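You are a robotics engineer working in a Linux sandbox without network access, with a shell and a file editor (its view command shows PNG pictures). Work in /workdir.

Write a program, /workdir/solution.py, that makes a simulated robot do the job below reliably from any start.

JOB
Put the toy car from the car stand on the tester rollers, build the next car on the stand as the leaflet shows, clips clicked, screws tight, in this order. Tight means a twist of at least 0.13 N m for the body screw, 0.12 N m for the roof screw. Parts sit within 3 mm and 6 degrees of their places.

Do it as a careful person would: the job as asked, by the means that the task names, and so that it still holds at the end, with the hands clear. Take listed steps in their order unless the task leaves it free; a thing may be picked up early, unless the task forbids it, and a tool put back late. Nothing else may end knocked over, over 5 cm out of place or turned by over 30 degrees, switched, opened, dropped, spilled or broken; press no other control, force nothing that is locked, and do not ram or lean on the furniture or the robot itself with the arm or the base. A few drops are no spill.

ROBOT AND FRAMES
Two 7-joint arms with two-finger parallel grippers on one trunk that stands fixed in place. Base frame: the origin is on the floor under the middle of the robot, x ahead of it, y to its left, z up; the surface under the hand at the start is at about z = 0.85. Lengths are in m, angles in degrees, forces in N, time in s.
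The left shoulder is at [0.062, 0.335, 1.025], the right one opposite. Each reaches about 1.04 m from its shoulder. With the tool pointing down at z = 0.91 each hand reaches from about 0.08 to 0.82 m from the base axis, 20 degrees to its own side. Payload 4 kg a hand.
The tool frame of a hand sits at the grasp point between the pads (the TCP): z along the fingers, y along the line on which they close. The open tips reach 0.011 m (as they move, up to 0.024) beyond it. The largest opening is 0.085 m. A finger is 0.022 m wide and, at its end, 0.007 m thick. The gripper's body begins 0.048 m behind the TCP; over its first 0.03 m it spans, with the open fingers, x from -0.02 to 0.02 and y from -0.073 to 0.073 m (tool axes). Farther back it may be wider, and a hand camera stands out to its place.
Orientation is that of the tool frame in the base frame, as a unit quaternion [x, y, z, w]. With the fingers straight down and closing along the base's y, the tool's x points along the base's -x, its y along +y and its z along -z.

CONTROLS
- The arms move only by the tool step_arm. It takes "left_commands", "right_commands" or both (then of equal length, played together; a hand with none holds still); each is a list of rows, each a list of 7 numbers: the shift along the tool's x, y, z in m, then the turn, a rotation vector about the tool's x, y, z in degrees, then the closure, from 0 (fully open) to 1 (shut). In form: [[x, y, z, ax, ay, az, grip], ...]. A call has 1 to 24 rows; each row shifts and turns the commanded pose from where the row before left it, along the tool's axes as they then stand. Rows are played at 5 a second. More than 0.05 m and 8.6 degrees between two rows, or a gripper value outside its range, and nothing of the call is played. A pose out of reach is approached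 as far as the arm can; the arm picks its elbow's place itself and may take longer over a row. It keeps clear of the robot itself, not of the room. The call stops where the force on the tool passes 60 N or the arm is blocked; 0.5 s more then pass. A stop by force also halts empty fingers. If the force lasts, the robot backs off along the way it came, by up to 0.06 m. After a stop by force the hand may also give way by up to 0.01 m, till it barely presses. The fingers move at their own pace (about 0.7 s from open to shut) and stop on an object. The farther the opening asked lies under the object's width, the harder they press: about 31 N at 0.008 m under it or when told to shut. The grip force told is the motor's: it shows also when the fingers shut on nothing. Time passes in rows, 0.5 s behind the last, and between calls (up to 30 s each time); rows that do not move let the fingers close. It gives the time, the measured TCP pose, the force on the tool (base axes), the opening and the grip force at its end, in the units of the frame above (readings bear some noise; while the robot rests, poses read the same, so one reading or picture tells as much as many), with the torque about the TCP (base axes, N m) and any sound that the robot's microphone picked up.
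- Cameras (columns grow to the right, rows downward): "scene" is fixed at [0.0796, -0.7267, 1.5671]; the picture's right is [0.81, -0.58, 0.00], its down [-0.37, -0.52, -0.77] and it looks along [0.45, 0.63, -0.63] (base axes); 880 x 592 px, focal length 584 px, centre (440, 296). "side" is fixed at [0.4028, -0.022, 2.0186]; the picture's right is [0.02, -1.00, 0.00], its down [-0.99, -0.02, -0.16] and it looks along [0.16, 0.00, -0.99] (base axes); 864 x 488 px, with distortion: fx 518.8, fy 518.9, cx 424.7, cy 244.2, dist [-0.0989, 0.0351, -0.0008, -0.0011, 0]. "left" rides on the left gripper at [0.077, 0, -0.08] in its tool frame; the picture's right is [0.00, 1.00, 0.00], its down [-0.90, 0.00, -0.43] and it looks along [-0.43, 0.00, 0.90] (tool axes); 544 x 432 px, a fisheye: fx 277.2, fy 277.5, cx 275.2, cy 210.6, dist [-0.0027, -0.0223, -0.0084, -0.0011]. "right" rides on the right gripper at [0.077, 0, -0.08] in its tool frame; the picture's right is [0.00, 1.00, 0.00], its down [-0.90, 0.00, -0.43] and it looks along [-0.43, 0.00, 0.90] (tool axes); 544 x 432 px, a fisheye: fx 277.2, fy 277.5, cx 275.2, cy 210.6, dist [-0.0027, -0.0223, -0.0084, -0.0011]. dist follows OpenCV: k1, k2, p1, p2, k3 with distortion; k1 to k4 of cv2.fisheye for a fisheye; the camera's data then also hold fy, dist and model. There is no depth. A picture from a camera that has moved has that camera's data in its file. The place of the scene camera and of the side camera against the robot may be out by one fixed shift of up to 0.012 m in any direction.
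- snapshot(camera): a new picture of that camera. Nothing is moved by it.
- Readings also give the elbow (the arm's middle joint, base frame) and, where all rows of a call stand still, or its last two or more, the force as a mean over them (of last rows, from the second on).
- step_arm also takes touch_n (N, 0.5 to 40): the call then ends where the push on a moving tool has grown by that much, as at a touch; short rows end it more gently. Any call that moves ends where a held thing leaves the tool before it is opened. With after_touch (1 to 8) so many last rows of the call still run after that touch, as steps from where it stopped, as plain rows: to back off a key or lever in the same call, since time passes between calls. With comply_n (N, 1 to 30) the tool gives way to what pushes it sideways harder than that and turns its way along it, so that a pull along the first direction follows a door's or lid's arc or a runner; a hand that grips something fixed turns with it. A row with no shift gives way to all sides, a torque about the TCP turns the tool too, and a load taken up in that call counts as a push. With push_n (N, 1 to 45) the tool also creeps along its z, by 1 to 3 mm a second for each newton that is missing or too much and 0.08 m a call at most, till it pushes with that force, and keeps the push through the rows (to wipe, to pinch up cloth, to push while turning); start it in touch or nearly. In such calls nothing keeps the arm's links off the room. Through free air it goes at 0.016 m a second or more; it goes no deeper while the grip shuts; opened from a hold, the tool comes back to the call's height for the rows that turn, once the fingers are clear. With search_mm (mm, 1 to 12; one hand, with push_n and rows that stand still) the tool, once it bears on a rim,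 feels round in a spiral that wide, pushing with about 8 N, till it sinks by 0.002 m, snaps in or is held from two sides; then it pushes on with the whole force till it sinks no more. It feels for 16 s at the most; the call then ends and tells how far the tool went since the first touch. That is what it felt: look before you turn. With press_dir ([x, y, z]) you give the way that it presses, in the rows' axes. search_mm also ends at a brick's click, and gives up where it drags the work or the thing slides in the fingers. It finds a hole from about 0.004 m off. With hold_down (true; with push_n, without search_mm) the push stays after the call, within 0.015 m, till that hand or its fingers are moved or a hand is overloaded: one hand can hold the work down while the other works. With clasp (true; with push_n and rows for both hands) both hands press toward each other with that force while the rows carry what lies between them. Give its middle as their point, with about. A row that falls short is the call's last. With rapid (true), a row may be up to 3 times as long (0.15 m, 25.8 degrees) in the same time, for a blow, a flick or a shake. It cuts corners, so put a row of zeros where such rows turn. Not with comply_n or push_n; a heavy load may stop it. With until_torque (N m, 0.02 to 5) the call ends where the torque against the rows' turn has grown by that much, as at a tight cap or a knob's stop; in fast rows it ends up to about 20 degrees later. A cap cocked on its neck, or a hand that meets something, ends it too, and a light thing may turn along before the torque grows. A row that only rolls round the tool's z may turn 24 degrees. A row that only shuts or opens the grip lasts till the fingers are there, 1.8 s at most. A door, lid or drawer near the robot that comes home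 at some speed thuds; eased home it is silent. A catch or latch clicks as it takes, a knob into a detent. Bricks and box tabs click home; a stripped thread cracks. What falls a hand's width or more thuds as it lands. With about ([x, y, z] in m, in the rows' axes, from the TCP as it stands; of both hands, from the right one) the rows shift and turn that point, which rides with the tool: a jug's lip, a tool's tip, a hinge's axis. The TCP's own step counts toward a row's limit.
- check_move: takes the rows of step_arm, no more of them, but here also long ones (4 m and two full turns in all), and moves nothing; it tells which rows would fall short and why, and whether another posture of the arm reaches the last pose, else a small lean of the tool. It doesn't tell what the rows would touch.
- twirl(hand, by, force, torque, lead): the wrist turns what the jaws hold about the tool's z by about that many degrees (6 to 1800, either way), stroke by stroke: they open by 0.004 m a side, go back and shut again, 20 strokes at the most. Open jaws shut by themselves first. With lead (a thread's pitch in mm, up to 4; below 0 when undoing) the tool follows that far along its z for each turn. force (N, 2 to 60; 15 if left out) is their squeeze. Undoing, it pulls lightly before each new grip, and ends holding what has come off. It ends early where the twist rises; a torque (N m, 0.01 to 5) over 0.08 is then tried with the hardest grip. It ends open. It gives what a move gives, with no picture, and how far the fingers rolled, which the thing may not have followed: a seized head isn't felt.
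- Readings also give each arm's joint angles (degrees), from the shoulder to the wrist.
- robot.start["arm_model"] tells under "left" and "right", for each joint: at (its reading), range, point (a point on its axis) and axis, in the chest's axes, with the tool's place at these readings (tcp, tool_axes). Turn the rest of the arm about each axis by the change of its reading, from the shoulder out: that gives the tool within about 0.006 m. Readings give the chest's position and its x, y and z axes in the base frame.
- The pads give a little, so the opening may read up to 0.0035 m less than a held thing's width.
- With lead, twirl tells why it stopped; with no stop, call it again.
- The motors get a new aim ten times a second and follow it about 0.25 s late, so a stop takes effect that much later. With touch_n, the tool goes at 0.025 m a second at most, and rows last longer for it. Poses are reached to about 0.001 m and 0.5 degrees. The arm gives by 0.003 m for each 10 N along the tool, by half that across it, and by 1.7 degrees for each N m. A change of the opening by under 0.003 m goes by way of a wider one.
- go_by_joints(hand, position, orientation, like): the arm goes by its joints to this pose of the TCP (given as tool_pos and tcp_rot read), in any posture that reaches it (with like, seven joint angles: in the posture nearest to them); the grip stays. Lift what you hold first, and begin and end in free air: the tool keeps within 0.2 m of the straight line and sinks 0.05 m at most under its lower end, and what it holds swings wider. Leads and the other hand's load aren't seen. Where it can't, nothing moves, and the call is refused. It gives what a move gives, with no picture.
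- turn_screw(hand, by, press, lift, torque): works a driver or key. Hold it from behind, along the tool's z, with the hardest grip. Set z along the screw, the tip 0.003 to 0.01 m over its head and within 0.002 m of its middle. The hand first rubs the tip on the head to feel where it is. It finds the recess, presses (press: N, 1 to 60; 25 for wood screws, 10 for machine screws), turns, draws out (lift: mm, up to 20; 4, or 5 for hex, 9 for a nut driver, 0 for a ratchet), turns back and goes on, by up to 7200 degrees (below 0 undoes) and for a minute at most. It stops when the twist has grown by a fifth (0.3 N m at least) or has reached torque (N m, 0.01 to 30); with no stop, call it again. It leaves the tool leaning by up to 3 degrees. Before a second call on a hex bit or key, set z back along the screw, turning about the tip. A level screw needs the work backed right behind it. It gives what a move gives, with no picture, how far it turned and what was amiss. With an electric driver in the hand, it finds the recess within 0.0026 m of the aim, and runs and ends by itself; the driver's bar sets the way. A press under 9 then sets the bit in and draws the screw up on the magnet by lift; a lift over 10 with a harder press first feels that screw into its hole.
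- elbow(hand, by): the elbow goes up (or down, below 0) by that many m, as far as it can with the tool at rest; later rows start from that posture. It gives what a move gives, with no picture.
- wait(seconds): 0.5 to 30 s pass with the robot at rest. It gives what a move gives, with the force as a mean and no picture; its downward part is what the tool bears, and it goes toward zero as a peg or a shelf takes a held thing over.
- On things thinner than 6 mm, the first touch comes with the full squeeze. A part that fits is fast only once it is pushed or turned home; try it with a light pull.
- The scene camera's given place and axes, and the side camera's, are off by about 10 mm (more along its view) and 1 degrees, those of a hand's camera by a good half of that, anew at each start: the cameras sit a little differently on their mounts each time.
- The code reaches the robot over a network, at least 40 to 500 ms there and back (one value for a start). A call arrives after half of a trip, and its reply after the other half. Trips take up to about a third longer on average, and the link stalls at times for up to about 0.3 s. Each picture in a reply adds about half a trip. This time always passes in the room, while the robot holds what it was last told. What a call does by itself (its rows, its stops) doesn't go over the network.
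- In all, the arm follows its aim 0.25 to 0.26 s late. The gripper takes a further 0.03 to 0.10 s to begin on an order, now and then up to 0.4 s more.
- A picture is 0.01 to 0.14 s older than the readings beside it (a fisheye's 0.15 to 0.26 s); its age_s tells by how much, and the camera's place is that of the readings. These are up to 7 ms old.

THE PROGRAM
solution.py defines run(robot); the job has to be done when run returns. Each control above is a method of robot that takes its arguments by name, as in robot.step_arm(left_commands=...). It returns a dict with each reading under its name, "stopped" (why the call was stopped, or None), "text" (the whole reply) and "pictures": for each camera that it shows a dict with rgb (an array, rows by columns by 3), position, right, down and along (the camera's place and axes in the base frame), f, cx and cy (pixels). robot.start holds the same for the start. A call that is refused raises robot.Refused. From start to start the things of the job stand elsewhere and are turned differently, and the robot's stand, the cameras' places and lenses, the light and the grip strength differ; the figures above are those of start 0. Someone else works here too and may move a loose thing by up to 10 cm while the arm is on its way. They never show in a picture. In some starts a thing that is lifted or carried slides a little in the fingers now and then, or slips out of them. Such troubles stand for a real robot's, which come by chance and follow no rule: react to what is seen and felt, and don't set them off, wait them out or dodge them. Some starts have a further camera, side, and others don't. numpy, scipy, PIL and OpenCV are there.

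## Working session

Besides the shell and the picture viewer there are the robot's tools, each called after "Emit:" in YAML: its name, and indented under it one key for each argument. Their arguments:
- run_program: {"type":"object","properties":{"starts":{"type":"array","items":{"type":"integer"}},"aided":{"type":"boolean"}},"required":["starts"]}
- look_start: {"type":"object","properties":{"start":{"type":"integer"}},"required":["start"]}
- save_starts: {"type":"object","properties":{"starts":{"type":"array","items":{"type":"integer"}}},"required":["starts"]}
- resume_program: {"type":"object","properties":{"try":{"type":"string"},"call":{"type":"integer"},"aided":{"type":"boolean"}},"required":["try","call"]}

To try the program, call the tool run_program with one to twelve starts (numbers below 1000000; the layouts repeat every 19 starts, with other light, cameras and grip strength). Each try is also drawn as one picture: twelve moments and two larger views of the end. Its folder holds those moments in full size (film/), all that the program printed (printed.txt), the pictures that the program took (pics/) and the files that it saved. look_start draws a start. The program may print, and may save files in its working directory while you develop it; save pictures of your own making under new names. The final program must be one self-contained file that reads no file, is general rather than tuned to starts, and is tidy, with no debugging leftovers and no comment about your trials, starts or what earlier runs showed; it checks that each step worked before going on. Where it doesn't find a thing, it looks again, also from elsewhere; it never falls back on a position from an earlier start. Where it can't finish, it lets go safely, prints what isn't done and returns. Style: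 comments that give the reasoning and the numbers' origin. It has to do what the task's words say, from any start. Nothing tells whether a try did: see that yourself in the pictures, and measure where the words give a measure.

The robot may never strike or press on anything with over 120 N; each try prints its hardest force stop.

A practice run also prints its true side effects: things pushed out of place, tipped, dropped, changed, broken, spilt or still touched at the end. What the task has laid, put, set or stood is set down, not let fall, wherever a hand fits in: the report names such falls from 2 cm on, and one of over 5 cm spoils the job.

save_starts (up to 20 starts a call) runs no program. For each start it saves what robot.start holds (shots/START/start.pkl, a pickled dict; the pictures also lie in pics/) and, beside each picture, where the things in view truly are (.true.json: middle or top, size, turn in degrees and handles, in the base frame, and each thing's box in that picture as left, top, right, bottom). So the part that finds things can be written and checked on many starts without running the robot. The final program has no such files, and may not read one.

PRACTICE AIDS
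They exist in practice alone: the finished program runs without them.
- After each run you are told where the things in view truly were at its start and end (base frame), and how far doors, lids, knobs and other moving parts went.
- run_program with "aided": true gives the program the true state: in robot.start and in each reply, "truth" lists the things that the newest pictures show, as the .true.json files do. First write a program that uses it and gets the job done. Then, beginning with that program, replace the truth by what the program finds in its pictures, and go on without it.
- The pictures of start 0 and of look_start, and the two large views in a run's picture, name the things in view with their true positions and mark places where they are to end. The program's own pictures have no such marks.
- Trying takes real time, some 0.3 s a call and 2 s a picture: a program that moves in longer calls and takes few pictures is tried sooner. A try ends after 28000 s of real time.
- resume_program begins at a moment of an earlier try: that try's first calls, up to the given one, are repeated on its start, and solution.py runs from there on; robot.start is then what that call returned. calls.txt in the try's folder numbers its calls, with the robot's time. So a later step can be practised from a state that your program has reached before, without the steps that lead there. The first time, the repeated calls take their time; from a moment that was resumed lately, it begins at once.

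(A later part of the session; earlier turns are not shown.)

```bash
cd /workdir && cat dev/src/50_parts.py
```

```text
# ----------------------------------------------------------------------------
# The parts: how they look, where the fingers take them and where they go.
# ----------------------------------------------------------------------------

class Grasp:
    """A way to hold a part.

    tips: the middle of the finger ends in the part's frame, in mm. yaw: 90 and
    270 close along the part's x, 0 and 180 along its y. width and opening are
    in mm. cost: how much worse it is than the best, in mm of clearance.
    """

    def __init__(self, tips, yaw, lean, width, opening, cost=0.0, rest=np.eye(4)):
        tool = inverse(rest) @ hand_pose(np.array(tips) * MM, yaw, lean) @ frame(-UP * finger_reach(width * MM))
        self.hold = inverse(tool)
        self.width, self.opening, self.cost = width, opening, cost


def grasps(tips, yaws, width, opening, cost=0.0, leans=(0,), rest=np.eye(4)):
    """Grasps in several yaws and leans. A leaning finger's corner reaches lower than its middle."""
    return [Grasp(np.add(tips, (0, 0, FINGER_HALF * abs(np.sin(np.radians(lean))))), yaw, lean, width, opening,
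                  cost + abs(lean) / 6, rest) for yaw in yaws for lean in leans]


def spare_grasps(kind, bulk):
    """Grasps on a part's bulk from all sides, however it lies: to fetch it out of a tight place or to stand it up.

    One that leans by 60 degrees toward a toppled part's foot leans by 30 the other way
    once the part is stood up, and either way the hand stays clear of the bench.
    """
    found = []
    for rest in kind.rests:
        centre, corners = apply(rest, bulk.middle) / MM, apply(rest, bulk.corners) / MM
        # The pads' lower corner goes 6 mm under the bulk's middle or, beside a rim, 5 mm under its top.
        deep, shallow = max(centre[2] - 6, 1.8), corners[:, 2].max() - 5
        if kind.symmetry == ROUND and abs(rest[2, 2]) < 0.9:
            shallow = centre[2] - 2  # pads that end over a lying cylinder's widest line squeeze it out
        variants = ((0, deep, 8), (30, deep, 10), (45, deep, 10), (60, deep, 10), (0, shallow, 15))
        headings = [0] if kind.symmetry == ROUND and abs(rest[2, 2]) > 0.9 else [0, 90, 180, 270]
        for heading, (lean, level, cost) in itertools.product(headings, variants):
            way, across = turn([0, 0, heading]).T[:2]
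            whole = apply(rest, kind.shape.corners) / MM - centre
            width = round(np.ptp(corners @ across))
            if np.ptp(whole @ across) < width + 1:  # nothing juts out toward the pads
                # A leaning finger reaches past the middle, but leaves 7 mm of the part free to stand on.
                tips = centre + way * (min(7.5, (whole @ way).max() - 7) * (lean > 30))
                tips[2] = level + FINGER_HALF * np.sin(np.radians(lean))
                found.append(Grasp(tips, heading + 180, lean, width, width + 8, cost, rest))
    return found


class Thing:
    """Something on the bench; pose is None until it is found.

    area: where to search for it. room: what the hands keep out of, if that is more than its shape.
    """

    def __init__(self, name, kind, area, room=None):
        self.name, self.kind, self.shape, self.area = name, kind, kind.shape, area
        self.room = room or kind.shape
        self.pose = None
        self.fixed = False  # in its place for good


PARTS_AREA = (0.235, 0.67, -0.56, 0.45)  # the front of the bench, as far as the hands can pick from it
STAND_AREA = (0.5, 0.8, 0.0, 0.42)


class Part(Thing):
    """Something that goes to place, a pose in the frame of the thing base.

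    ways: the grasps in which it is fitted. spares: those that only serve to set it
    down elsewhere. entry: for how many mm of its way down it can catch on something.
    missed: it has caught if it stops that many mm high. push: the force, in N, that
    seats it. play: from how many mm off it finds its way in. clips: whether it has
    to click. sweep: by how many degrees to either side the fingers have room to
    turn it, if it is a screw.
    """

    def __init__(self, name, kind, ways, base, place, spares=(), entry=9, missed=4.5, push=8, play=0.9,
                 clips=False, sweep=0, area=PARTS_AREA):
        super().__init__(name, kind, area)
        self.grasps, self.spares, self.base, self.place = ways, spares, base, offset(*place)
        self.entry, self.missed, self.push, self.play = entry * MM, missed * MM, push, play * MM
        self.clips, self.sweep = clips, sweep
        # By how many mm the fingers open to let go. Clipped parts stand close together, and
        # a change of under 3 mm would go by way of a wider one.
        self.leeway = 3.3 if clips else 6
        self.bumps = np.zeros((0, 3))  # where a finger may have come down on something unseen
        self.rests = []  # poses on the tray, for ways in which it lies still only on a rest
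        self.clicked = False
        self.turned = 0  # by how many degrees a screw has been run down
        self.upset = False  # whether an attempt at it has gone wrong
        self.doubted = None  # a pose at which the last look before a grasp did not show it

    @property
    def goal(self):
        return self.base.pose @ self.place

    def misplacement(self, goal):
        """How far the part is from a pose, as a share of what the job allows: 3 mm and 6 degrees."""
        errors = [inverse(twin) @ self.pose for twin in self.kind.twins(goal)]
        spin = 360 / ROUND / 2 if self.kind.symmetry == ROUND else 0
        return min(max(np.linalg.norm(apply(error, self.shape.middle) - self.shape.middle) / (3 * MM),
                       tilt_of(error) / 6, (abs(yaw_of(error)) - spin) / 6) for error in errors)


SIDES, HEAD = [(90, 0, 0), (0, 90, 0), (-90, 0, 0), (0, -90, 0)], (180, 0, 0)  # turns onto a side and onto the head
ACROSS, ALONG = (90, 270), (0, 180)
STAND_TOP = BENCH + 37.3 * MM


def fixtures():
    """The tester, the driver and the stand."""
    return (Thing("tester", Kind(TESTER, "teal", Shape(cores=TESTER_CORES), (0, 0)), (0.6, 1.0, -0.35, 0.2)),
            Thing("driver", Kind(DRIVER, "orange", Shape(rods=[DRIVER_CAP]), (0, 0), ROUND), (0.5, 0.85, -0.5, 0.05),
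                  Shape(cores=[block(66, 66, 0, 220)])),
            Thing("stand", Kind(STAND, "grey", levels=(33, 33), symmetry=2), STAND_AREA))


def steps(tester, stand):
    """The old car, then the new one's parts in the leaflet's order."""
    # Car, body and roof are taken with the hand leaning rearward: so the right arm reaches tester and stand.
    rearward = dict(yaws=[270], leans=(45, 52), cost=-7.5)
    old_car = Part("old car", Kind(CAR, "blue", Shape(cores=BODY_CORES[:3]), (36, 44)),
                   grasps((0, 31.5, 40.7), width=56, opening=75, **rearward),
                   tester, (0, 0, ROLLER_TOP + 11.5), entry=10, missed=8, push=3, play=3, area=STAND_AREA)
    old_car.room = Shape(cores=[block(84, 166, -11, 50), block(57, 46, 50, 65, 0, ROOF_PLACE[1])])  # wheels and screws
    chassis = Part("chassis", Kind(CHASSIS, "dark", levels=(0, 16), tilt=5),
                   grasps((0, 1.5, 3.5), ACROSS, 57, 74, leans=(0, 10, -10)),
                   stand, (0, 0, 0), entry=7, missed=2.3, push=5, play=1.5)

    def clipped(name, kind, ways, spares):
        return Part(name, kind, ways, chassis, (*PEGS[name], DECK), spares, clips=True)

    # Beside the motor's block the wheels leave room only for the fingers' thin ends. A deeper
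    # hold is from front and rear, off the middle, where the fingers pass the chassis's post.
    # Off its rest the block swings round the axle until a corner bears. It is righted step by step: a spare
    # grasp comes in at an angle to the block's top, as deep as the wheels allow, or by a face clear of them.
    kind = Kind(MOTOR_AXLE, "orange", Shape(cores=[block(36, 22, 0, 20)]), (0, 8), signs=socket("motor axle"),
                falls=[(swing, 0, 0) for swing in (98, 176, -90)], pivot=(0, 4, 4))
    on_its_face, on_its_back, on_its_head = (frame(rot=turn([angle, 0, 0])) for angle in (90, -90, 180))
    motor_axle = clipped("motor axle", kind,
                         [*grasps((17, 0, 6), ALONG, 22, 31), *grasps((-17, 0, 6), ALONG, 22, 31),
                          *grasps((0, 0, 14.5), ACROSS, 36, 42, cost=12, leans=(0, 12, -12))],
                         [*(Grasp((0, y, z), yaw, way * angle, 36, 40, cost) for yaw, way in ((270, -1), (90, 1))
                            for y, z, angle, cost in ((11, 12.1, 41, 14), (-3.8, 12.2, -43, 14),
                                                      (-6.2, 10, -82, 17), (-4.5, -1.8, -124, 19))),
                          *grasps((0, -10, -2), ALONG, 20, 30, 14, (0, 20, 35), on_its_face),
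                          *grasps((0, 0, -7), ALONG, 22, 30, 14, (0, 20), on_its_head)])
    motor_axle.rests = [pose @ lying for lying in (np.eye(4), shifted(on_its_back, (0, -0.01, 0.011)))
                        for pose in AXLE_RESTS]
    # The front axle's block swings right round, and is righted in two quarter turns.
    wheels = Shape(cores=[block(10, 26, 0, 18, x) for x in (-36, 36)])
    kind = Kind(FRONT_AXLE, "black", wheels, (0, 9), symmetry=2, signs=socket("front axle"),
                falls=[SIDES[0], HEAD], pivot=(0, 0, 4))
    front_axle = clipped("front axle", kind,
                         [*grasps((0, 0, 7), [90], 30, 33, leans=(0, 12, -12)),
                          *grasps((0, 0, 12.3), [90], 30, 36, cost=8, leans=(0, 12, -12))],
                         [Grasp((0, 1.7, 6.5), 270, -35, 30, 33, 14), Grasp((0, 2.2, 2.5), 270, -125, 30, 33, 14),
                          *grasps((0, 0, -11), [0], 14, 24, 14, (0, 20, 35), on_its_head)])
    front_axle.rests = [pose @ lying for lying in (np.eye(4), shifted(on_its_face, (0, 0.009, 0.007)))
                        for pose in AXLE_RESTS]

    kind = Kind(HORN, "green", symmetry=2, signs=socket("horn"), falls=[*SIDES[:2], HEAD])
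    # The fingers are wider than the horn: beside a rim they take it off their middle.
    horn = clipped("horn", kind,
                   [*grasps((0, 0, 6.5), [90], 30, 40, leans=(0, 12, -12)),
                    *(grasps((0, y, 6.5), [90], 30, 40, cost=1.5)[0] for y in (-5, 5)),
                    *grasps((0, 0, 10.5), [90], 30, 40, cost=9), *grasps((0, 0, 10.5), [0], 12, 22, cost=10)],
                   spare_grasps(kind, HORN))
    kind = Kind(BALLAST, "grey", levels=(0, 4), symmetry=ROUND, rings=(9.5, 5.5),
                accent=("dark", circle(2, (0, 0), 2, 16.1)[::4]), falls=SIDES[:1])
    ballast = Part("ballast ring", kind, [*grasps((0, 2, 5), [90], 18, 30), *grasps((0, 0, 10), [90], 18, 30, cost=5)],
                   chassis, (0, FRONT_POST, DECK), spare_grasps(kind, BALLAST), entry=23, missed=12, play=0.6)
    kind = Kind(SEAT, "tan", signs=socket("left seat"), falls=[*SIDES, (132, 0, 0)])
    ways = [*grasps((0, 7.5, 22), ALONG, 5, 16, leans=(0, 12, -12)), *grasps((0, 0, 10), ACROSS, 19, 30, cost=6)]
    seats = [clipped(name, kind, ways, spare_grasps(kind, SEAT)) for name in ("left seat", "right seat")]
    slab = Shape(cores=[block(44, 9, 0, 35)])
    kind = Kind(DASHBOARD, "brown", slab, accent=("dark", circle(1, (12, 27.5), 3, 8.6)[::4]),
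                signs=socket("dashboard"), falls=[*SIDES, HEAD])
    dashboard = clipped("dashboard", kind,
                        [*grasps((0, 0, 18), ACROSS, 44, 54, leans=(0, 12, -12)), *grasps((-7, 0, 25), ALONG, 9, 20, cost=6)],
                        spare_grasps(kind, slab))

    body = Part("body", Kind(BODY, "blue", levels=(0, 8)),
                [*grasps((0, 20.4, 39.5), width=52, opening=66, **rearward),
                 *grasps((0, 15.9, 42), ACROSS, 52, 66, cost=3)],
                chassis, (0, 0, BODY_FOOT), entry=30, missed=3, play=1.2)
    kind = Kind(ROOF, "red", levels=(0, 18), signs=CHEVRON, falls=[(80, 0, 0), HEAD])
    roof = Part("roof", kind,
                [*grasps((0, 5, -6), width=56, opening=70, **rearward),
                 *grasps((0, 7.8, -2.9), [270], 56, 70, cost=-3, leans=(45, 52)),
                 *grasps((0, 0, 1.5), ACROSS, 56, 70, cost=3)],
                body, ROOF_PLACE, spare_grasps(kind, ROOF), entry=7, missed=2.3, clips=True)

    def screw(name, kind, base, y, top, sweep):
        ways = [*grasps((0, 0, 17), [90], 15, 28, leans=(0, 12, -12)), *grasps((0, 0, 21), [90], 15, 28, cost=6)]
        return Part(name, kind, ways, base, (0, y, top - SHANK + THREAD), spare_grasps(kind, Shape(rods=[SCREW_HEAD])),
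                    entry=13, missed=8.5, push=4, play=1.2, sweep=sweep)

    head = dict(skin=Shape(rods=[SCREW_HEAD]), levels=(0, 4), symmetry=ROUND, falls=[SIDES[0], HEAD])
    yellow = Kind(SCREW, "yellow", **head)
    white = Kind(SCREW, "grey", rings=(7.5,), accent=("white", circle(2, (0, 0), 4, 28.1)[::4]), **head)
    # The cabin, 22 mm behind the front screw and 27 mm before the rear one, limits the fingers' sweep.
    return [old_car, chassis, motor_axle, front_axle, horn, ballast, *seats, dashboard, body,
            screw("front body screw", yellow, body, FRONT_POST, BOSS_TOP, 28),
            screw("rear body screw", yellow, body, REAR_POST, BOSS_TOP, 45),
            roof, screw("roof screw", white, roof, ROOF_HOLE, 7, 72)]
```

```bash
cd /workdir && cat dev/src/20_shapes.py dev/src/60_bench.py
```

```text
# ----------------------------------------------------------------------------
# The things of the job, measured in calibrated close-up pictures. Each frame
# has its origin under the middle of the thing, y to the car's rear, z up.
# ----------------------------------------------------------------------------

DECK = 5.3  # the chassis's top face, on which the parts sit
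PEG_TOP = 14.0
FRONT_POST, REAR_POST = -28.9, 65.9
PEGS = {"front axle": (0, -48.3), "dashboard": (0, -11.8), "horn": (0, 1.0),
        "left seat": (13.2, 19.5), "right seat": (-13.2, 19.5), "motor axle": (0, 47.3)}
PEG_SIZES = {"front axle": (10, 5), "dashboard": (21.5, 4), "horn": (14, 5),
             "left seat": (6.5, 6.5), "right seat": (6.5, 6.5), "motor axle": (18, 3.5)}


def socket(name):
    """The rim of the slot in a part's foot that takes its peg."""
    return [outline(*np.add(PEG_SIZES[name], 0.6), 0)]


CHASSIS = Shape(
    boxes=[*(block(*PEG_SIZES[name], DECK, PEG_TOP, *PEGS[name]) for name in PEGS),
           block(3, 39.3, 2, 13.5, 27.5, 1.5), block(3, 39.3, 2, 13.5, -27.5, 1.5),
           block(15, 55.3, 0, 2, 33, 1.6), block(15, 55.3, 0, 2, -33, 1.6)],
    rods=[(2, (0, FRONT_POST), 4.2, DECK, 28), (2, (0, REAR_POST), 4.2, DECK, 28)],
    marks=[*([(x, -62, DECK), (x, 71, DECK)] for x in (-25.3, 25.3)),
           *([(-18, y, 2), (18, y, 2)] for y in (-82.4, 82.4))],
    cores=[block(50, 133, 0, DECK, 0, 4.5), block(50, 164, 0, 2)])

STAND = Shape(
    boxes=[block(50, 4, -4, 7, 0, 88.3), block(50, 4, -4, 7, 0, -88.3),
           block(2, 28, -4, 4, 43.3), block(2, 28, -4, 4, -43.3)],
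    marks=[*([(x, -86, 0), (x, 86, 0)] for x in (-25, 25)),
           *([(25 * i, 14 * j, 0), (42 * i, 14 * j, 0)] for i in (-1, 1) for j in (-1, 1))],
    cores=[block(50, 172, -4, 0), block(84, 28, -4, 0)])


def axle_shape(width, length, height, y):
    return Shape(boxes=[block(width, length, 0, height)],
                 rods=[(0, (y, 4), 17, 31, 41), (0, (y, 4), 17, -41, -31)])


MOTOR_AXLE = axle_shape(36, 22, 20, 4)
FRONT_AXLE = axle_shape(30, 14, 18, 0)
HORN = Shape(boxes=[block(29.4, 11.4, 0, 16)])
BALLAST = Shape(rods=[(2, (0, 0), 9.5, 0, 16)], marks=[circle(2, (0, 0), 5.5, z) for z in (0, 16)])
SEAT = Shape(marks=prism(18.2, [(-9.7, 1), (9.7, 1), (9.7, 34.4), (5.5, 34.4), (5.5, 17.4), (-9.7, 17.4)]),
             cores=[block(18.2, 19.4, 0, 17.4), block(18.2, 4.2, 17.4, 34.4, 0, 7.6)])
DASHBOARD = Shape(boxes=[block(43.6, 8.4, 0, 34.4)], rods=[(1, (12.6, 27.5), 7, 6.2, 8.5)])
SHANK = 17.0
THREAD, PITCH = 4.0, 0.7  # an M4 screw; its head stands THREAD high when the thread first touches
SCREW_HEAD = (2, (0, 0), 7.5, SHANK, 28)
SCREW = Shape(rods=[SCREW_HEAD, (2, (0, 0), 2.4, 0.2, SHANK)])

ROOF_HOLE = 6.4
CHEVRON = [[(-14, y - 6.5, 7), (0, y, 7), (14, y - 6.5, 7)] for y in (-7.7, -4.9)]
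# The lines of its underside lie a little inward, where they do not show from above.
ROOF = Shape(marks=[*([(x, -15, z), (x, 15, z)] for x, z in ((-28.3, 7), (28.3, 7), (-27.8, 4.5), (27.8, 4.5))),
                    *([(-21, y, z), (21, y, z)] for y, z in ((-22.6, 7), (22.6, 7), (-22, 4.5), (22, 4.5))),
                    *(circle(2, (0, ROOF_HOLE), 3.3, z) for z in (4.5, 7)), *CHEVRON],
             cores=[block(56.6, 45, 4.5, 7), *(block(2.6, 30, 0, 7, x) for x in (-27, 27))])

# The body is rounded, so only its windows, cabin roof and screw holes give true edges.
BODY_FOOT, BOSS_TOP, CABIN_TOP = 3.0, 37.5, 51.0  # the foot's height is over the chassis's
ROOF_PLACE = (0, 18.2, 47.0)
BODY_CORES = [block(80, 130, 0, 24), block(56, 162, 0, 20), block(58, 130, 24, 35.5, 0, 6),
              block(51, 45.5, 36, CABIN_TOP, 0, 15.9)]
BODY = Shape(marks=[[(-24, -18, 36.6), (24, -18, 36.6)], [(-24, 50.6, 37), (24, 50.6, 37)],
                    *(circle(2, (0, y), 3.3, BOSS_TOP) for y in (FRONT_POST, REAR_POST)),
                    outline(51, 45.5, CABIN_TOP, 0, 15.9), circle(2, (0, 24.6), 3.3, CABIN_TOP)],
             cores=BODY_CORES)
CAR = Shape(marks=[[(-24, -17.7, 36.5), (24, -17.7, 36.5)], [(-24, 51.2, 35.6), (24, 51.2, 35.6)],
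                   *([(x, 2.6, 54), (x, 32.6, 54)] for x in (-28.3, 28.3)),
                   *([(-21, y, 54), (21, y, 54)] for y in (-5.8, 41)),
                   circle(2, (0, 24.6), 3, 54), circle(2, (0, FRONT_POST), 3, 38)],
            cores=[*BODY_CORES, block(55, 44, 48, 54, 0, ROOF_PLACE[1])])

# The tester's frame lies on the bench, with its control box toward -y.
ROLLER_TOP = 49.0
TESTER_CORES = [block(14, 194, 0, 61, -57.5), block(14, 194, 0, 61, 57.5), block(126, 80, 0, 35, 0, -140)]
TESTER = Shape(marks=[*(outline(14, 194, 61, x) for x in (-57.5, 57.5)),
                      *([(-48, y, 46.5), (48, y, 46.5)] for y in (-73, -25.5, 25.5, 73))],
               cores=TESTER_CORES)

# The parts' tray: a rim, a bar for screws, and rests for axles, chassis and roof.
TRAY_RIM = 12.0
TRAY_OUTLINE = outline(191, 495, TRAY_RIM)
TRAY = Shape(boxes=[block(20, 122, 4, 20, 44, 169), *(block(32, 22, 4, 19, 43.5, y) for y in (55, -10)),
                    *(block(50, 8, 4, 14, -46.5, y) for y in (200, 100))],
             marks=[TRAY_OUTLINE],
             cores=[*(block(5.2, 497, 0, TRAY_RIM, x) for x in (-94, 94)),
                    *(block(193, 5.2, 0, TRAY_RIM, 0, y) for y in (-246, 246)), block(40, 36, 4, 20, -46.5, -208)])
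AXLE_RESTS = [offset(44, y, z, yaw) for y, z in ((215, 20), (170, 20), (125, 20), (55, 19), (-10, 19)) for yaw in (0, 180)]
# Behind it stand bins and instruments, up to 55 mm high; the lane to the car stand is clear.
BACK_ROW = Shape(cores=[(104, 300, -450, -35, 52, 55), (190, 300, -35, 125, 52, 55)])

# The electric driver is not used, but it stands 0.21 m tall among the things.
DRIVER_CAP = (2, (0, 0), 18, 180, 208)
DRIVER = Shape(rods=[DRIVER_CAP], cores=[block(32, 32, 0, 180)])

# ----------------------------------------------------------------------------
# Knowing what is where, and moving the hands among it.
# ----------------------------------------------------------------------------

# Each view: the point looked at (x, y), its distance, the hand's roll and the camera's slant.
# They cover the parts' area from all sides, which the calibration needs too.
SURVEY = {"left": [(0.42, 0.26, 0.28, 45, 0), (0.52, 0.20, 0.26, 95, 30), (0.62, 0.20, 0.26, 120, 5),
                   (0.62, 0.24, 0.27, 205, 25), (0.44, 0.17, 0.23, 200, 30), (0.35, 0.10, 0.26, 255, 15),
                   (0.47, 0.02, 0.22, 305, 0), (0.44, -0.08, 0.28, 230, 35), (0.49, 0.07, 0.2, 150, 5),
                   (0.36, -0.03, 0.25, 70, 35)],
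          "right": [(0.40, -0.40, 0.26, 45, 0), (0.46, -0.36, 0.27, 95, 30), (0.38, -0.30, 0.22, 150, 10),
                    (0.38, -0.24, 0.27, 200, 30), (0.34, -0.16, 0.25, 255, 15), (0.44, -0.16, 0.22, 305, 5),
                    (0.38, -0.12, 0.25, 70, 35), (0.42, -0.2, 0.2, 150, 5), (0.46, -0.02, 0.28, 200, 35)]}
# Views of tester and driver, from above the driver's top.
FAR_VIEWS = [hand_pose((x, y, 1.13), 180, 45) for x, y in ((0.66, 0.0), (0.56, -0.16), (0.55, -0.31))]

UNSURVEYED = BENCH + 0.055  # how high things may stand that are not tracked
HEADROOM = 0.014  # over things on the way: the arm cuts corners, and a load may slide by 6 mm
LIKELY, SURE = 0.2, 0.33  # scores: worth a close look, and good enough to grasp
PERCHES = [(4, 28), (28, 52), (52, 92)]  # levels in mm: the tray's rim and rests, stand and chassis, the body


class Relief:
    """A map of how high the points stand, each grown sideways by margin; floor where there are none."""

    CELL, CORNER, SIZE = 4 * MM, np.array([0.0, -0.9]), np.array([300, 450])

    def __init__(self, points, floor, margin):
        heights = np.full(self.SIZE, floor)
        np.maximum.at(heights, self.cells(points), points[:, 2])
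        span = 2 * round(margin / self.CELL) + 1
        self.heights = cv2.dilate(heights, cv2.getStructuringElement(cv2.MORPH_ELLIPSE, (span, span)))

    def cells(self, points):
        return tuple(np.clip(((points[:, :2] - self.CORNER) // self.CELL).astype(int), 0, self.SIZE - 1).T)

    def over(self, arm, way, cloud):
        """The way, lifted or lowered so that the cloud, which rides with the tool, just clears the map."""
        knots = np.vstack([way[0], spaced(way, 0.01)])
        # An empty hand gains nothing by going lower than the straight line.
        least = knots[:, 2] * (np.isin(np.arange(len(knots)), (0, len(knots) - 1)) if arm.load else 1)
        ramp = 0.005 * np.abs(np.arange(len(knots)) - np.arange(len(knots))[:, None])
        for _ in range(2):  # drawing a high pose in moves it over other things
            clouds = (apply(pose_at(knot), cloud) for knot in knots)
            lifts = [(self.heights[self.cells(points)] - points[:, 2]).max() + HEADROOM for points in clouds]
            knots[:, 2] = (np.maximum(knots[:, 2] + lifts, least) - ramp).max(1)
            knots[:, :3] = [arm.drawn_in(pose_at(knot))[:3, 3] for knot in knots]
        return np.vstack([way[0], knots, way[-1]])


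class Bench:
    def __init__(self, robot):
        self.left, self.right = self.arms = Arm(robot, "left"), Arm(robot, "right")
        self.tester, self.driver, self.stand = fixtures()
        self.parts = steps(self.tester, self.stand)
        self.things = [self.tester, self.driver, *self.parts]
        self.tray = None  # its pose
        self.overview = []  # the views of the last survey
        self.surveys = 0
        self.footing = None  # a polygon that is surely over the bench

    def known(self, *but):
        return [(thing.shape, thing.pose) for thing in self.things if thing.pose is not None and thing not in but]

    def obstacles(self, *but, also=()):
        things = [thing for thing in (self.stand, *self.things) if thing not in but]
        solids = [(TRAY, self.tray), *((thing.room, thing.pose) for thing in things), *also]
        return np.vstack([np.zeros((0, 3)), *(apply(pose, shape.crust) for shape, pose in solids if pose is not None)])

    def over_bench(self, spot):
        return self.footing is not None and cv2.pointPolygonTest(self.footing, tuple(map(float, spot[:2])), True) > 0.02

    def route(self, arm, goal):
        """The way to a pose. A load may slip, so it is carried low, and round things rather than over them."""
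        points = self.obstacles(arm.load, also=[(BACK_ROW, self.tray)])
        way = arm.way(goal)
        if not arm.load:
            return Relief(points, UNSURVEYED, 0.02).over(arm, way, np.vstack([hand_solid(85).cloud, hand_solid(10).cloud]))
        relief = Relief(points, UNSURVEYED if self.tray is None else BENCH + 0.01, 0.012)
        cloud = np.vstack([hand_solid(round(arm.width / MM)).cloud, apply(arm.hold, arm.load.room.cloud)])
        aside = np.pad(np.cross(UP, way[1, :3] - way[0, :3]), (0, 4))
        options = []
        for share in (0, 0.1, -0.1, 0.2, -0.2):
            via = way.mean(0) + share * aside
            if not share or self.over_bench(via):
                option = relief.over(arm, np.array([way[0], via, way[1]]), cloud)
                options.append((option[:, 2].mean() + 0.015 * abs(share), option))
        return min(options, key=first)[1]

    def travel(self, arm, goal, rest=False):
        """Go to a pose, with the other hand out of the way."""
        for other in self.arms:
            if other is not arm and goal is not arm.park and flat_distance(other.aim[:3, 3], other.park[:3, 3]) > 0.05:
                self.travel(other, other.park)
        for again in (False, True):
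            if arm.wound and (again or not arm.load):
                arm.unwind()
            try:
                way = self.route(arm, goal)
                if not arm.load:
                    return arm.follow(way, 0.045, rest)
                arm.follow(way[:2], 0.01)  # straight up until it is free
                return arm.follow(way[1:], 0.025, rest)
            except Trouble:
                if again or not arm.wound or (arm.load and not arm.holding):
                    raise

    def look_from(self, arm, pose):
        self.travel(arm, pose, rest=True)
        return arm.look()

    def survey(self):
        """Look over the whole bench, each time from other sides, and find all that is not yet in its place."""
        twist = (0, 12, -12)[self.surveys % 3]
        self.surveys += 1
        self.overview = []
        for arm in self.arms:
            arm.set_opening(FULL_OPENING)
            views = [self.look_from(arm, viewpoint((x, y, BENCH + 0.01), distance,
                                                   arm.heading((x, y)) + arm.sign * roll + twist, slant))
                     for x, y, distance, roll, slant in SURVEY[arm.side]]
            if arm is self.right:
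                views += [self.look_from(arm, pose) for pose in FAR_VIEWS]
            if arm.mount is None:
                mount, pairs = calibrate(views)
                if pairs < 60:
                    raise Trouble(f"the {arm.side} camera could not be calibrated")
                arm.mount = mount
            for view in views:
                view.mount(arm.mount)
            self.overview += views
        self.take_stock()

    def take_stock(self):
        loose = [thing for thing in self.things if not thing.fixed]
        for thing in loose:
            thing.pose = None
        # Coloured things first: grey and dark ones are easier to tell once those are ruled out.
        for thing in sorted(loose, key=lambda thing: thing.kind.colour in ("dark", "black", "grey")):
            found = find(thing.kind, self.overview, thing.area, self.known())
            if found and (found[0][0] > LIKELY or thing is self.driver):
                thing.pose = found[0][1]
        self.tester.fixed, self.driver.fixed = self.tester.pose is not None, self.driver.pose is not None
        self.note_stand()
        if self.tray is None:
            self.tray = find_tray(self.overview, PARTS_AREA)
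        if self.footing is None:
            self.note_footing()

    def note_footing(self):
        """The bench is under all the parts. The tray lies along its front edge, which goes on past the stand."""
        spots = [part.pose[:3, 3] for part in self.parts if part.pose is not None]
        if self.tray is not None and self.stand.pose is not None:
            x, y, _ = apply(inverse(self.tray), self.stand.pose[:3, 3])
            spots += list(apply(self.tray, [(TRAY.low[0], TRAY.low[1], 0), (TRAY.low[0], y + 0.08, 0), (x, y + 0.08, 0)]))
        if len(spots) > 2:
            self.footing = cv2.convexHull(np.float32(spots)[:, :2].copy())

    def note_stand(self):
        """The stand is grey on white and hidden under the old car, whose pose is the surer sign of it."""
        car = self.parts[0]
        if car.fixed and self.stand.pose is None:
            found = find(self.stand.kind, self.overview, self.stand.area, self.known())
            if found and found[0][0] > LIKELY:
                # Its front is the end toward the robot.
                self.stand.pose = max(self.stand.kind.twins(found[0][1]), key=lambda pose: pose[0, 1])
        elif car.pose is not None and abs(car.pose[2, 3] - STAND_TOP - BODY_FOOT * MM) < 4 * MM:
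            if self.stand.pose is None or flat_distance(self.stand.pose[:3, 3], car.pose[:3, 3]) < 3 * MM:
                self.stand.pose = levelled(car.pose, STAND_TOP)

    def viewpoints(self, arm, target, yaws, distance, slants):
        """A hand's poses for looking at a point from about these yaws, and what their makeshifts cost."""
        points, hand = self.obstacles(), hand_solid(60)
        # If need be the hand turns far aside, stays farther off, or leans in from the other side.
        options = sorted((rank + abs(aside) / 40 + 10 * (stretch - 1), aside, slant, stretch)
                         for rank, slant in [*enumerate(slants), (4, -5), (4.5, -20)]
                         for aside in range(-150, 151, 30) for stretch in (1, 1.4))
        poses, makeshift = [], 0.0
        for yaw in yaws:
            for cost, aside, slant, stretch in options:
                pose = viewpoint(target, distance * stretch, yaw + aside + 180 * (slant < 0), slant)
                pose = raised(pose, max(0.0, UNSURVEYED + 0.005 - hand.lowest(pose)))
                apart = all(flat_distance((pose @ CAMERA)[:3, 3], (other @ CAMERA)[:3, 3]) > 0.2 * distance for other in poses)
                if apart and arm.reaches(pose) and hand.gap(pose, points) > 0.012:
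                    poses.append(pose)
                    makeshift += max(cost - 3.5, 0)
                    break
            else:
                makeshift += 20
        return makeshift, poses

    def looks_at(self, target, yaws, distance, slants):
        """Views of a point from about these yaws, by the hand that can best take them."""
        # The left hand fits most parts, so it looks wherever it could also pick.
        arms = self.arms if self.left.extends_to(hand_pose(target + 0.06 * UP, 0)) else self.arms[::-1]
        _, poses, arm = min(((*self.viewpoints(arm, target, yaws, distance, slants), arm) for arm in arms), key=first)
        arm.set_opening(0.06)
        poses.sort(key=arm.roll)
        if poses and abs(arm.roll(poses[-1]) - arm.roll(arm.aim)) < abs(arm.roll(poses[0]) - arm.roll(arm.aim)):
            poses.reverse()
        return [self.look_from(arm, pose) for pose in poses]

    def study(self, part, pose):
        """Close views from all round a rough pose. Returns the score, the pose and the views."""
        kind, others = part.kind, self.known(part)
        level = (kind.shape.lowest(pose) - BENCH) / MM
        if part.upset or not kind.levels[0] - 2 < level < kind.levels[1] + 2:
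            kind = kind.but(levels=(max(level - 12, 0), max(level, 0) + 22))  # up onto a rest of the tray
        yaws = yaw_of(pose) + np.array([60, 180, 300] if part.upset else [60, 240])
        views = self.looks_at(apply(pose, kind.shape.middle), yaws, 0.15 + 0.4 * kind.shape.radius, (40, 25, 10))
        loose = kind.but(tilt=LOOSE) if part.upset else kind
        best = refine(loose, pose, views, others)
        if len(views) > 1 and (part.upset or not kind.large):
            # From afar a small part can be taken for the same part turned or toppled.
            best = max([best, *find(loose, views, square(apply(pose, kind.centre), 0.03), others)], key=first)
            best = either_way(loose, best, views, others, kind.guises + kind.swings)
        if part.upset and upright(best[1]):
            best = settled(kind, best, views, others)
        return *best, views

    def likely_poses(self, part, views, area):
        """Poses worth a close look, the best first. A part that fell may lie on top of something."""
        kinds = [part.kind, *(part.kind.but(levels=levels, tilt=4) for levels in PERCHES if part.upset)]
        found = [(score * (1 if kind is part.kind else 0.85), pose) for kind in kinds if len(views) > 1
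                 for score, pose in find(kind, views, area, self.known(part))]
        return [pose for score, pose in distinct(part.kind, found)[:3] if score > LIKELY]

    def guesses(self, part):
        """Where a part may be: where it was, near there (it may be moved by 10 cm), then anywhere."""
        if part.pose is not None:
            last = part.pose
            yield last
            views = self.looks_at(np.array([*last[:2, 3], BENCH]), (60, 180, 300), 0.3, (15, 0, 30))
            yield from self.likely_poses(part, views, square(last[:2, 3], 0.16))
        self.survey()
        yield from self.likely_poses(part, self.overview, part.area)

    def locate(self, part):
        """Make sure of a part's pose. Returns the close views of it and its score in them."""
        for guess in self.guesses(part):
            score, pose, views = self.study(part, guess)
            if score > SURE:
                part.pose = pose
                self.note_stand()
                return views, score
        raise Trouble("it was not found")

    def free_spots(self, part):
        """Bare places on bench or tray with room for a part and the fingers, the best first."""
        cell, reach = 2.5 * MM, part.shape.radius + 0.015
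        grid, _, clutter = edge_field(self.overview, PARTS_AREA, cell, BENCH + 2 * MM)
        bare = consensus(self.overview, "bare", at_height(grid, BENCH + 2 * MM))
        mess = cv2.blur(np.float32(clutter + np.maximum(0.7 - bare, 0)), (int(2 * reach / cell),) * 2)
        grid, mess, points = grid[::4, ::4].reshape(-1, 2), mess[::4, ::4].ravel(), self.obstacles(part)[:, :2]
        spots = []
        # Under 0.05 the mess is only noise, and then the shorter way counts.
        for spot in grid[np.argsort(np.maximum(mess, 0.05) + 0.1 * np.linalg.norm(grid - part.pose[:2, 3], axis=1))]:
            if (len(spots) < 12 and self.over_bench(spot) and all(flat_distance(spot, other) > 0.05 for other in spots)
                    and np.linalg.norm(points - spot, axis=1).min() > reach):
                spots.append(spot)
        return spots
```

```bash
cd /workdir && cat dev/src/70_job.py
```

```text
# ----------------------------------------------------------------------------
# The job: each part is located, picked, put in its place and checked.
# ----------------------------------------------------------------------------

ATTEMPTS = 14  # for each part; setting it down to take it anew counts as one
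PATIENCE = 600  # s, after which no new attempt at a part is begun: ten times what a plain one takes
PECKS = (2, 4, 4, 4)  # how often a part is lowered onto its place after each look
ROOMS = (0.3, -1.0, -2.5)  # mm between the hand and other things: if need be, a finger may brush one
# Twists to ask for, in N m. The job needs 0.13 and the wrist's reading is noisy by about 0.03;
# the last one is for pads that slip before they reach that margin.
TWISTS = (0.17, 0.17, 0.17, 0.14)


def next_peck(misses, play):
    """Where to lower a part next: near its place as seen, but not where it has already caught."""
    spots = level_grid(square((0, 0), 4), 0.25).reshape(-1, 2)
    odds = 1 / (1 + (spots ** 2).sum(1))
    for miss in misses:
        odds *= 1 - 0.95 * np.exp(-((spots - miss / play) ** 2).sum(1))
    return spots[odds.argmax()] * play


class Move:
    """One carry: arm takes the part, lying at start, with grasp and brings it to end."""

    def __init__(self, cost, arm, grasp, start, end):
        self.cost, self.arm, self.grasp, self.start, self.end = cost, arm, grasp, start, end
        self.final = False  # whether end is the part's place


class Planner:
    """Finds the next move for a part, in which the hand keeps room m from all else."""

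    def __init__(self, bench, part, room):
        self.bench, self.part, self.room = bench, part, room
        self.points = bench.obstacles(part)
        self.fitting, self.all = (list(itertools.product(bench.arms, grasps))
                                  for grasps in (part.grasps, [*part.grasps, *part.spares]))

    def spots(self):
        return self.bench.free_spots(self.part)

    def stance(self, arm, grasp, pose, opening):
        """The best way for a hand to hold the part at a pose, as (cost, twin of the pose), or None."""
        floor = min(self.part.shape.lowest(pose), BENCH + 4 * MM)  # the tray's floor is 4 mm thick
        solids = hand_solid(grasp.width), hand_solid(opening)
        options = []
        for twin in self.part.kind.twins(pose):
            tool = twin @ inverse(grasp.hold)
            # Over 62 degrees of lean the wrist would lie on the bench.
            if (tool[2, 2] > -0.47 or solids[0].lowest(tool) < floor + 0.5 * MM
                    or not (arm.reaches(tool) and arm.extends_to(raised(tool, 0.045)))):
                continue
            gap = min(solid.gap(tool, self.points, 8 * MM) for solid in solids)
            if gap > self.room:
                bumps = (solids[1].distance(apply(inverse(tool), self.part.bumps)) < MM).sum()
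                options.append((8 - gap / MM + 4 * bumps + abs(arm.roll(tool) - 180) / 100, twin))
        return min(options, key=first, default=None)

    def takings(self, pose, ways):
        """Those of the ways, each an arm and a grasp, that can take the part at a pose, with their stances."""
        found = [(arm, grasp, self.stance(arm, grasp, pose, grasp.opening)) for arm, grasp in ways]
        return sorted((entry for entry in found if entry[2]), key=lambda entry: entry[1].cost + entry[2][0])

    def carry(self, takings, end):
        """The best move that starts with one of the takings and leaves the part at end, or None."""
        best = None
        for arm, grasp, (cost, start) in takings:
            if best and best.cost < grasp.cost + cost:
                break
            leaving = self.stance(arm, grasp, end, grasp.width + self.part.leeway)
            if leaving and (not best or grasp.cost + cost + leaving[0] < best.cost):
                best = Move(grasp.cost + cost + leaving[0], arm, grasp, start, leaving[1])
        return best

    def places(self, rest, count=None):
        """Poses in which the part can be set down, lying as in rest."""
        rests = [pose for pose in self.part.rests if pose[2, :3] @ rest[2, :3] > 0.995]
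        if rests:
            return [self.bench.tray @ pose for pose in rests if self.bench.tray is not None]
        return [shifted(pose, [*spot, BENCH]) for spot in self.spots[:count] for pose in self.part.kind.turned(rest, 45)]

    def step_ahead(self, pose):
        """A move from a pose to the part's place or, if it lies toppled, one that brings it nearer to upright."""
        if upright(pose):
            return self.carry(self.takings(pose, self.fitting), self.part.goal)
        takings = self.takings(pose, self.all)
        ends = (end for rest in self.part.kind.rests if takings and tilt_of(rest) < max(tilt_of(pose) - 30, 1)
                for end in self.places(rest, 3))
        return next(filter(None, (self.carry(takings, end) for end in ends)), None)

    def next_move(self):
        """The move to the part's place, else one to a free spot, upright if it can be, from which there is a way on."""
        pose = self.part.pose
        move = self.step_ahead(pose) if upright(pose) else None
        if move:
            move.final = True
            return move
        takings = self.takings(pose, self.all)
        ends = (end for rest in self.part.kind.rests if takings and tilt_of(rest) < tilt_of(pose) + 40
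                for end in self.places(rest))
        return next((move for end in ends if (move := self.carry(takings, end)) and self.step_ahead(end)), None)


class Job(Bench):
    def __init__(self, robot):
        super().__init__(robot)
        self.chassis, self.roof = self.parts[1], self.parts[-1].base
        self.origin = None  # where the part in hand was picked

    def plan(self, part):
        for room in ROOMS:
            if move := Planner(self, part, room * MM).next_move():
                return move
        raise Trouble("no hand can get at it")

    # Picking and setting down

    def pick(self, part, move, views, score):
        arm, grasp = move.arm, move.grasp
        arm.set_opening(grasp.opening * MM)
        tool = move.start @ inverse(grasp.hold)
        above = apply(move.start, part.shape.corners)[:, 2].max() - hand_solid(grasp.opening).lowest(tool) + 4 * MM
        view = self.look_from(arm, raised(tool, above + 0.012))
        tool = self.confirm(part, move.start, view, views, score) @ inverse(grasp.hold)
        arm.settle(raised(tool, above))
        if arm.feel(above, 5, 0.003):
            # The tips swing down a little as they close.
            arm.rise(1.5 * MM)
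            if arm.tool[2, 3] > tool[2, 3] + 4 * MM:
                tips = [(x, side * (grasp.opening / 2 + 3), finger_reach(grasp.opening * MM) / MM + 1)
                        for x in (-8, 0, 8) for side in (-1, 1)]
                part.bumps = np.vstack([part.bumps, apply(arm.tool, np.array(tips) * MM)])
                raise Trouble("a finger came down on something")
        arm.open_to(0)
        if arm.width < 2 * MM or abs(arm.width / MM - grasp.width) > 5:
            arm.open_to(grasp.opening * MM)
            # Either the pose or the grasp was wrong: both count for less from now on.
            part.kind.refuted.append(move.start)
            grasp.cost += 10
            raise Trouble("the fingers did not close on it")
        # Closing centres and aligns the part between the pads; along them it stays where it was.
        along = (inverse(arm.tool) @ tool)[:3, 3] * [1, 0, 1]
        arm.load, arm.hold, arm.gripped = part, frame(along) @ grasp.hold, arm.width
        self.origin = part.pose = arm.tool @ arm.hold
        part.bumps = part.bumps[:0]

    def confirm(self, part, pose, view, views, score):
        """Check in the last view before the grasp that the part still lies at pose, and refine that."""
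        kind, others = part.kind, self.known(part)
        tilt = kind.tilt if upright(pose) else 3
        seen, quality = fit(kind.shape, pose, [view], (3, 3, 0.3, tilt, tilt, 5), (4, 3, 2), others)
        moved = np.linalg.norm(apply(seen, kind.shape.middle) - apply(pose, kind.shape.middle))
        if moved > 3 * MM or quality * resemblance(kind, seen, [view], others) < 0.4 * score:
            # A pose that a second search has borne out is not doubted again.
            if part.doubted is None or flat_distance(part.doubted[:3, 3], pose[:3, 3]) > 3 * MM:
                part.doubted = pose
                raise Trouble("it is no longer where it was seen")
        return fit(kind.shape, pose, [view, *views], (2, 2, 0.5, tilt, tilt, 3), (2, 2), others)[0]

    def release(self, arm):
        part, arm.load = arm.load, None
        part.pose = arm.tool @ arm.hold
        arm.open_to(arm.width + part.leeway * MM)
        arm.rise(0.045, rest=True)

    def set_down(self, arm, pose):
        self.travel(arm, raised(pose @ inverse(arm.hold), 0.02))
        if not arm.feel(0.045, 3, 0.002):
            raise Trouble("there was nothing to set it on")
        self.release(arm)

    # Fitting

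    def track(self, views, held=(), jolted=False):
        """The new car creeps on its stand under each push; a jolt may turn it by all its play, 7 degrees."""
        built = [part for part in self.parts[1:] if part.fixed]
        if self.roof.base in built:
            built = built[built.index(self.roof.base):]  # the body hides the rest
        if built:
            car = Group([(part.shape, inverse(self.chassis.pose) @ part.pose) for part in built])
            turned = (slide(car, self.chassis.pose @ frame(yaw=yaw), views, (3, 6, 0), held) for yaw in range(-9, 10, 3))
            fits = [fit(car, pose, views, (2, 2, 0.1, 0.05, 0.05, 1.5), (4, 3, 2, 2), held)
                    for pose in (self.chassis.pose, *(turned if jolted else ()))]
            self.move_car(max(fits, key=second)[0])

    def look_at_car(self):
        pose = self.chassis.pose
        self.track(self.looks_at(apply(pose, (0, 0.01, 0.03)), yaw_of(pose) + np.array([60, 240]), 0.18, (25, 10, 40)),
                   jolted=True)

    def move_car(self, pose):
        """Note that the chassis, with all that is on it, now stands at pose."""
        shift = levelled(pose, 0) @ inverse(levelled(self.chassis.pose, 0))
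        for part in self.parts[1:]:
            if part.fixed:
                part.pose = shift @ part.pose

    def follow_slip(self, arm, view):
        """A part may slide down between the pads on its way, by as much as they reach under its top."""
        shape, pose = arm.load.shape, view.tool @ arm.hold
        depth = apply(pose, shape.corners)[:, 2].max() - hand_solid(round(arm.width / MM)).lowest(view.tool)
        drop = sag(shape, pose, view, min(depth - MM, 9 * MM))
        if drop > 1.2 * MM:
            arm.hold = inverse(view.tool) @ raised(pose, -drop)

    def press_in(self, arm, part):
        """Lower the part until it bears. Returns whether it has gone home."""
        touched = arm.feel(part.entry + 0.02, part.push, 0.0015)
        high = (arm.tool @ arm.hold)[2, 3] - part.goal[2, 3]
        if not part.clips:
            return touched and high < part.missed
        if "snap" not in arm.heard and high < part.missed:
            arm.feel(0.012, 25, 0.001)
        part.clicked = "snap" in arm.heard
        return part.clicked

    def insert(self, part, move):
        arm, base = move.arm, part.base
        place = inverse(base.pose) @ move.end

        def tool_over(height, aside=(0, 0)):
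            return raised(base.pose @ frame([*aside, 0]) @ place @ inverse(arm.hold), part.entry + height)

        arm.heard, misses = "", []
        self.travel(arm, tool_over(0.014), rest=True)
        for pecks in PECKS:
            view = arm.look()
            self.follow_slip(arm, view)
            self.track([view], [(part.shape, view.tool @ arm.hold)])
            for _ in range(pecks):
                arm.settle(tool_over(3 * MM, next_peck(misses, part.play)), 0.4 * MM)
                if self.press_in(arm, part):
                    self.release(arm)
                    part.pose = base.pose @ place
                    return self.check_place(part, arm.look())
                misses.append((inverse(base.pose) @ arm.tool @ arm.hold - place)[:2, 3])
                arm.rise(max(3 * MM, tool_over(3 * MM)[2, 3] - arm.tool[2, 3]))
            arm.move(tool_over(0.014), step=0.015, rest=True)
        raise Trouble("it did not go in")

    def check_place(self, part, view):
        """Mark the part as fixed if the view shows it in its place."""
        others = self.known(part)
        pose, quality = fit(part.shape, part.pose, [view], (3, 3, 0.1, 0.05, 0.05, 4), (4, 3, 2, 2), others)
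        if quality * resemblance(part.kind, pose, [view], others) < 0.1:
            raise Trouble("it is not to be seen in its place")
        if part.base not in self.parts:
            part.pose = pose
        part.fixed = True
        self.track([view])

    def tighten(self, screw):
        """Run a screw down in quick, light strokes, then pull it tight with twirl."""
        arm, sweep, expected = self.left, screw.sweep, THREAD / PITCH * 360
        # The tips stand 22 mm over the screw's foot once it is home, which leaves them 6 mm of its head.
        point = screw.goal[:3, 3] + UP * ((22 - THREAD) * MM + finger_reach(15 * MM))
        middle, start = (hand_pose(point, yaw_of(screw.goal) + 270 + back) for back in (0, sweep))
        arm.set_opening(0.026)
        self.travel(arm, raised(middle, 0.02))
        arm.settle(raised(middle, 0.014))
        if arm.feel(0.014, 5, 0.003):
            raise Trouble("a finger came down on something")
        arm.set_opening(0.02)
        arm.move(start)
        arm.heard = ""
        for twist in TWISTS:
            # Asked for 3 mm under the head's width, the pads slip long before the thread could strip.
            while screw.turned < 1.5 * expected and (stroke := arm.ratchet(2 * sweep, 0.012, 0.08)):
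                screw.turned += stroke
            arm.move(start)
            stopped = arm.call("twirl", hand=arm.side, by=2 * sweep, force=15, torque=twist, lead=PITCH)["stopped"]
            arm.aim = arm.tool
            arm.set_opening(max(arm.width, 0.02))
            if "rose to the torque" in str(stopped):
                break
            arm.move(start)
        arm.move(middle)
        arm.rise(0.045, rest=True)
        screw.pose = raised(screw.goal, -THREAD * MM)
        self.track([arm.look()], jolted=True)
        if "crack" in arm.heard or "rose to the torque" not in str(stopped):
            raise Trouble("it did not get tight")

    def centred(self):
        """Whether both ends of the new car are well within the job's 3 mm of their places on the stand."""
        posts = np.array([(0, FRONT_POST, 0), (0, REAR_POST, 0)]) * MM
        return max(map(flat_distance, apply(self.chassis.pose, posts), apply(self.chassis.goal, posts))) < 2 * MM

    def straighten(self):
        """Tightening turns the car within the stand's play: if it shows, take it by the roof and centre it."""
        arm, chassis = self.left, self.chassis
        grasp = Grasp((0, 0, 1.5), 270, 0, 56, 70)
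        if not self.centred():
            tool = self.roof.pose @ inverse(grasp.hold)
            arm.set_opening(grasp.opening * MM)
            self.travel(arm, raised(tool, 0.02))
            arm.feel(0.02, 5, 0.003)
            arm.open_to(0)
            arm.move(chassis.goal @ inverse(chassis.pose) @ tool, step=0.001)
            arm.open_to(grasp.opening * MM)
            arm.rise(0.045, rest=True)
            self.move_car(chassis.goal)
            self.track([arm.look()], jolted=True)
        return self.centred()

    # The whole job

    def let_go(self, arm):
        """After trouble: put back what the hand still holds, and lift it clear."""
        with contextlib.suppress(Trouble):
            if arm.holding:
                self.set_down(arm, self.origin)
        with contextlib.suppress(Trouble):
            if arm.holding:
                # There is no way back: set it on whatever is under it.
                arm.feel(arm.aim[2, 3] - BENCH, 3, 0.004)
                self.release(arm)
        with contextlib.suppress(Trouble):
            if arm.load:
                part, arm.load, lost = arm.load, None, arm.tool @ arm.hold
                fell_back = flat_distance(lost[:3, 3], self.origin[:3, 3]) < 0.015
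                part.pose = self.origin if fell_back else levelled(lost, BENCH)
                arm.open_to(arm.width + 0.01)
            if arm.aim[2, 3] < 1.0:
                arm.move(arm.drawn_in(raised(arm.aim, 0.04)), step=0.015)

    def bring(self, part):
        """One attempt to get a part to its place; it may end at a free spot on the way there."""
        if self.driver.pose is None or part.base.pose is None:
            return self.survey()
        views, score = self.locate(part)
        if part.misplacement(part.goal) < 1 and part.clicked == part.clips:
            part.fixed = True
            return
        move = self.plan(part)
        self.pick(part, move, views, score)
        if move.final:
            self.insert(part, move)
        else:
            self.set_down(move.arm, move.end)

    def mount(self, part):
        """Returns whether the part is now fast in its place."""
        if part.upset and self.chassis.fixed:
            self.look_at_car()
        try:
            if not part.fixed:
                self.bring(part)
            if part.fixed and part.sweep:
                self.tighten(part)
        except Trouble:
            part.upset, part.kind = True, part.kind.but(toppled_odds=0.92)
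            raise
        return part.fixed

    def park(self):
        for arm in self.arms:
            self.travel(arm, arm.park)
        return True

    @property
    def clock(self):
        return max(arm.reply["clock"] for arm in self.arms)

    def persist(self, name, step):
        """Repeat a step until it tells that it has worked. Returns whether it did."""
        deadline = self.clock + PATIENCE
        for _ in range(ATTEMPTS):
            try:
                if step():
                    return True
            except (Trouble, ValueError, cv2.error) as trouble:  # a picture with nothing in it can trip the arithmetic
                print(f"{name}: {trouble}")
                for arm in self.arms:
                    self.let_go(arm)
            if self.clock > deadline:
                break
        return False

    def run(self):
        todo = [(part.name, functools.partial(self.mount, part)) for part in self.parts]
        todo.append(("centring the new car", self.straighten))
        undone = [name for name, _ in itertools.dropwhile(lambda step: self.persist(*step), todo)]
        if not self.persist("parking", self.park):
            undone.append("parking the hands")
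        print("not done: " + ", ".join(undone) if undone else "all done")


def run(robot):
    Job(robot).run()
```

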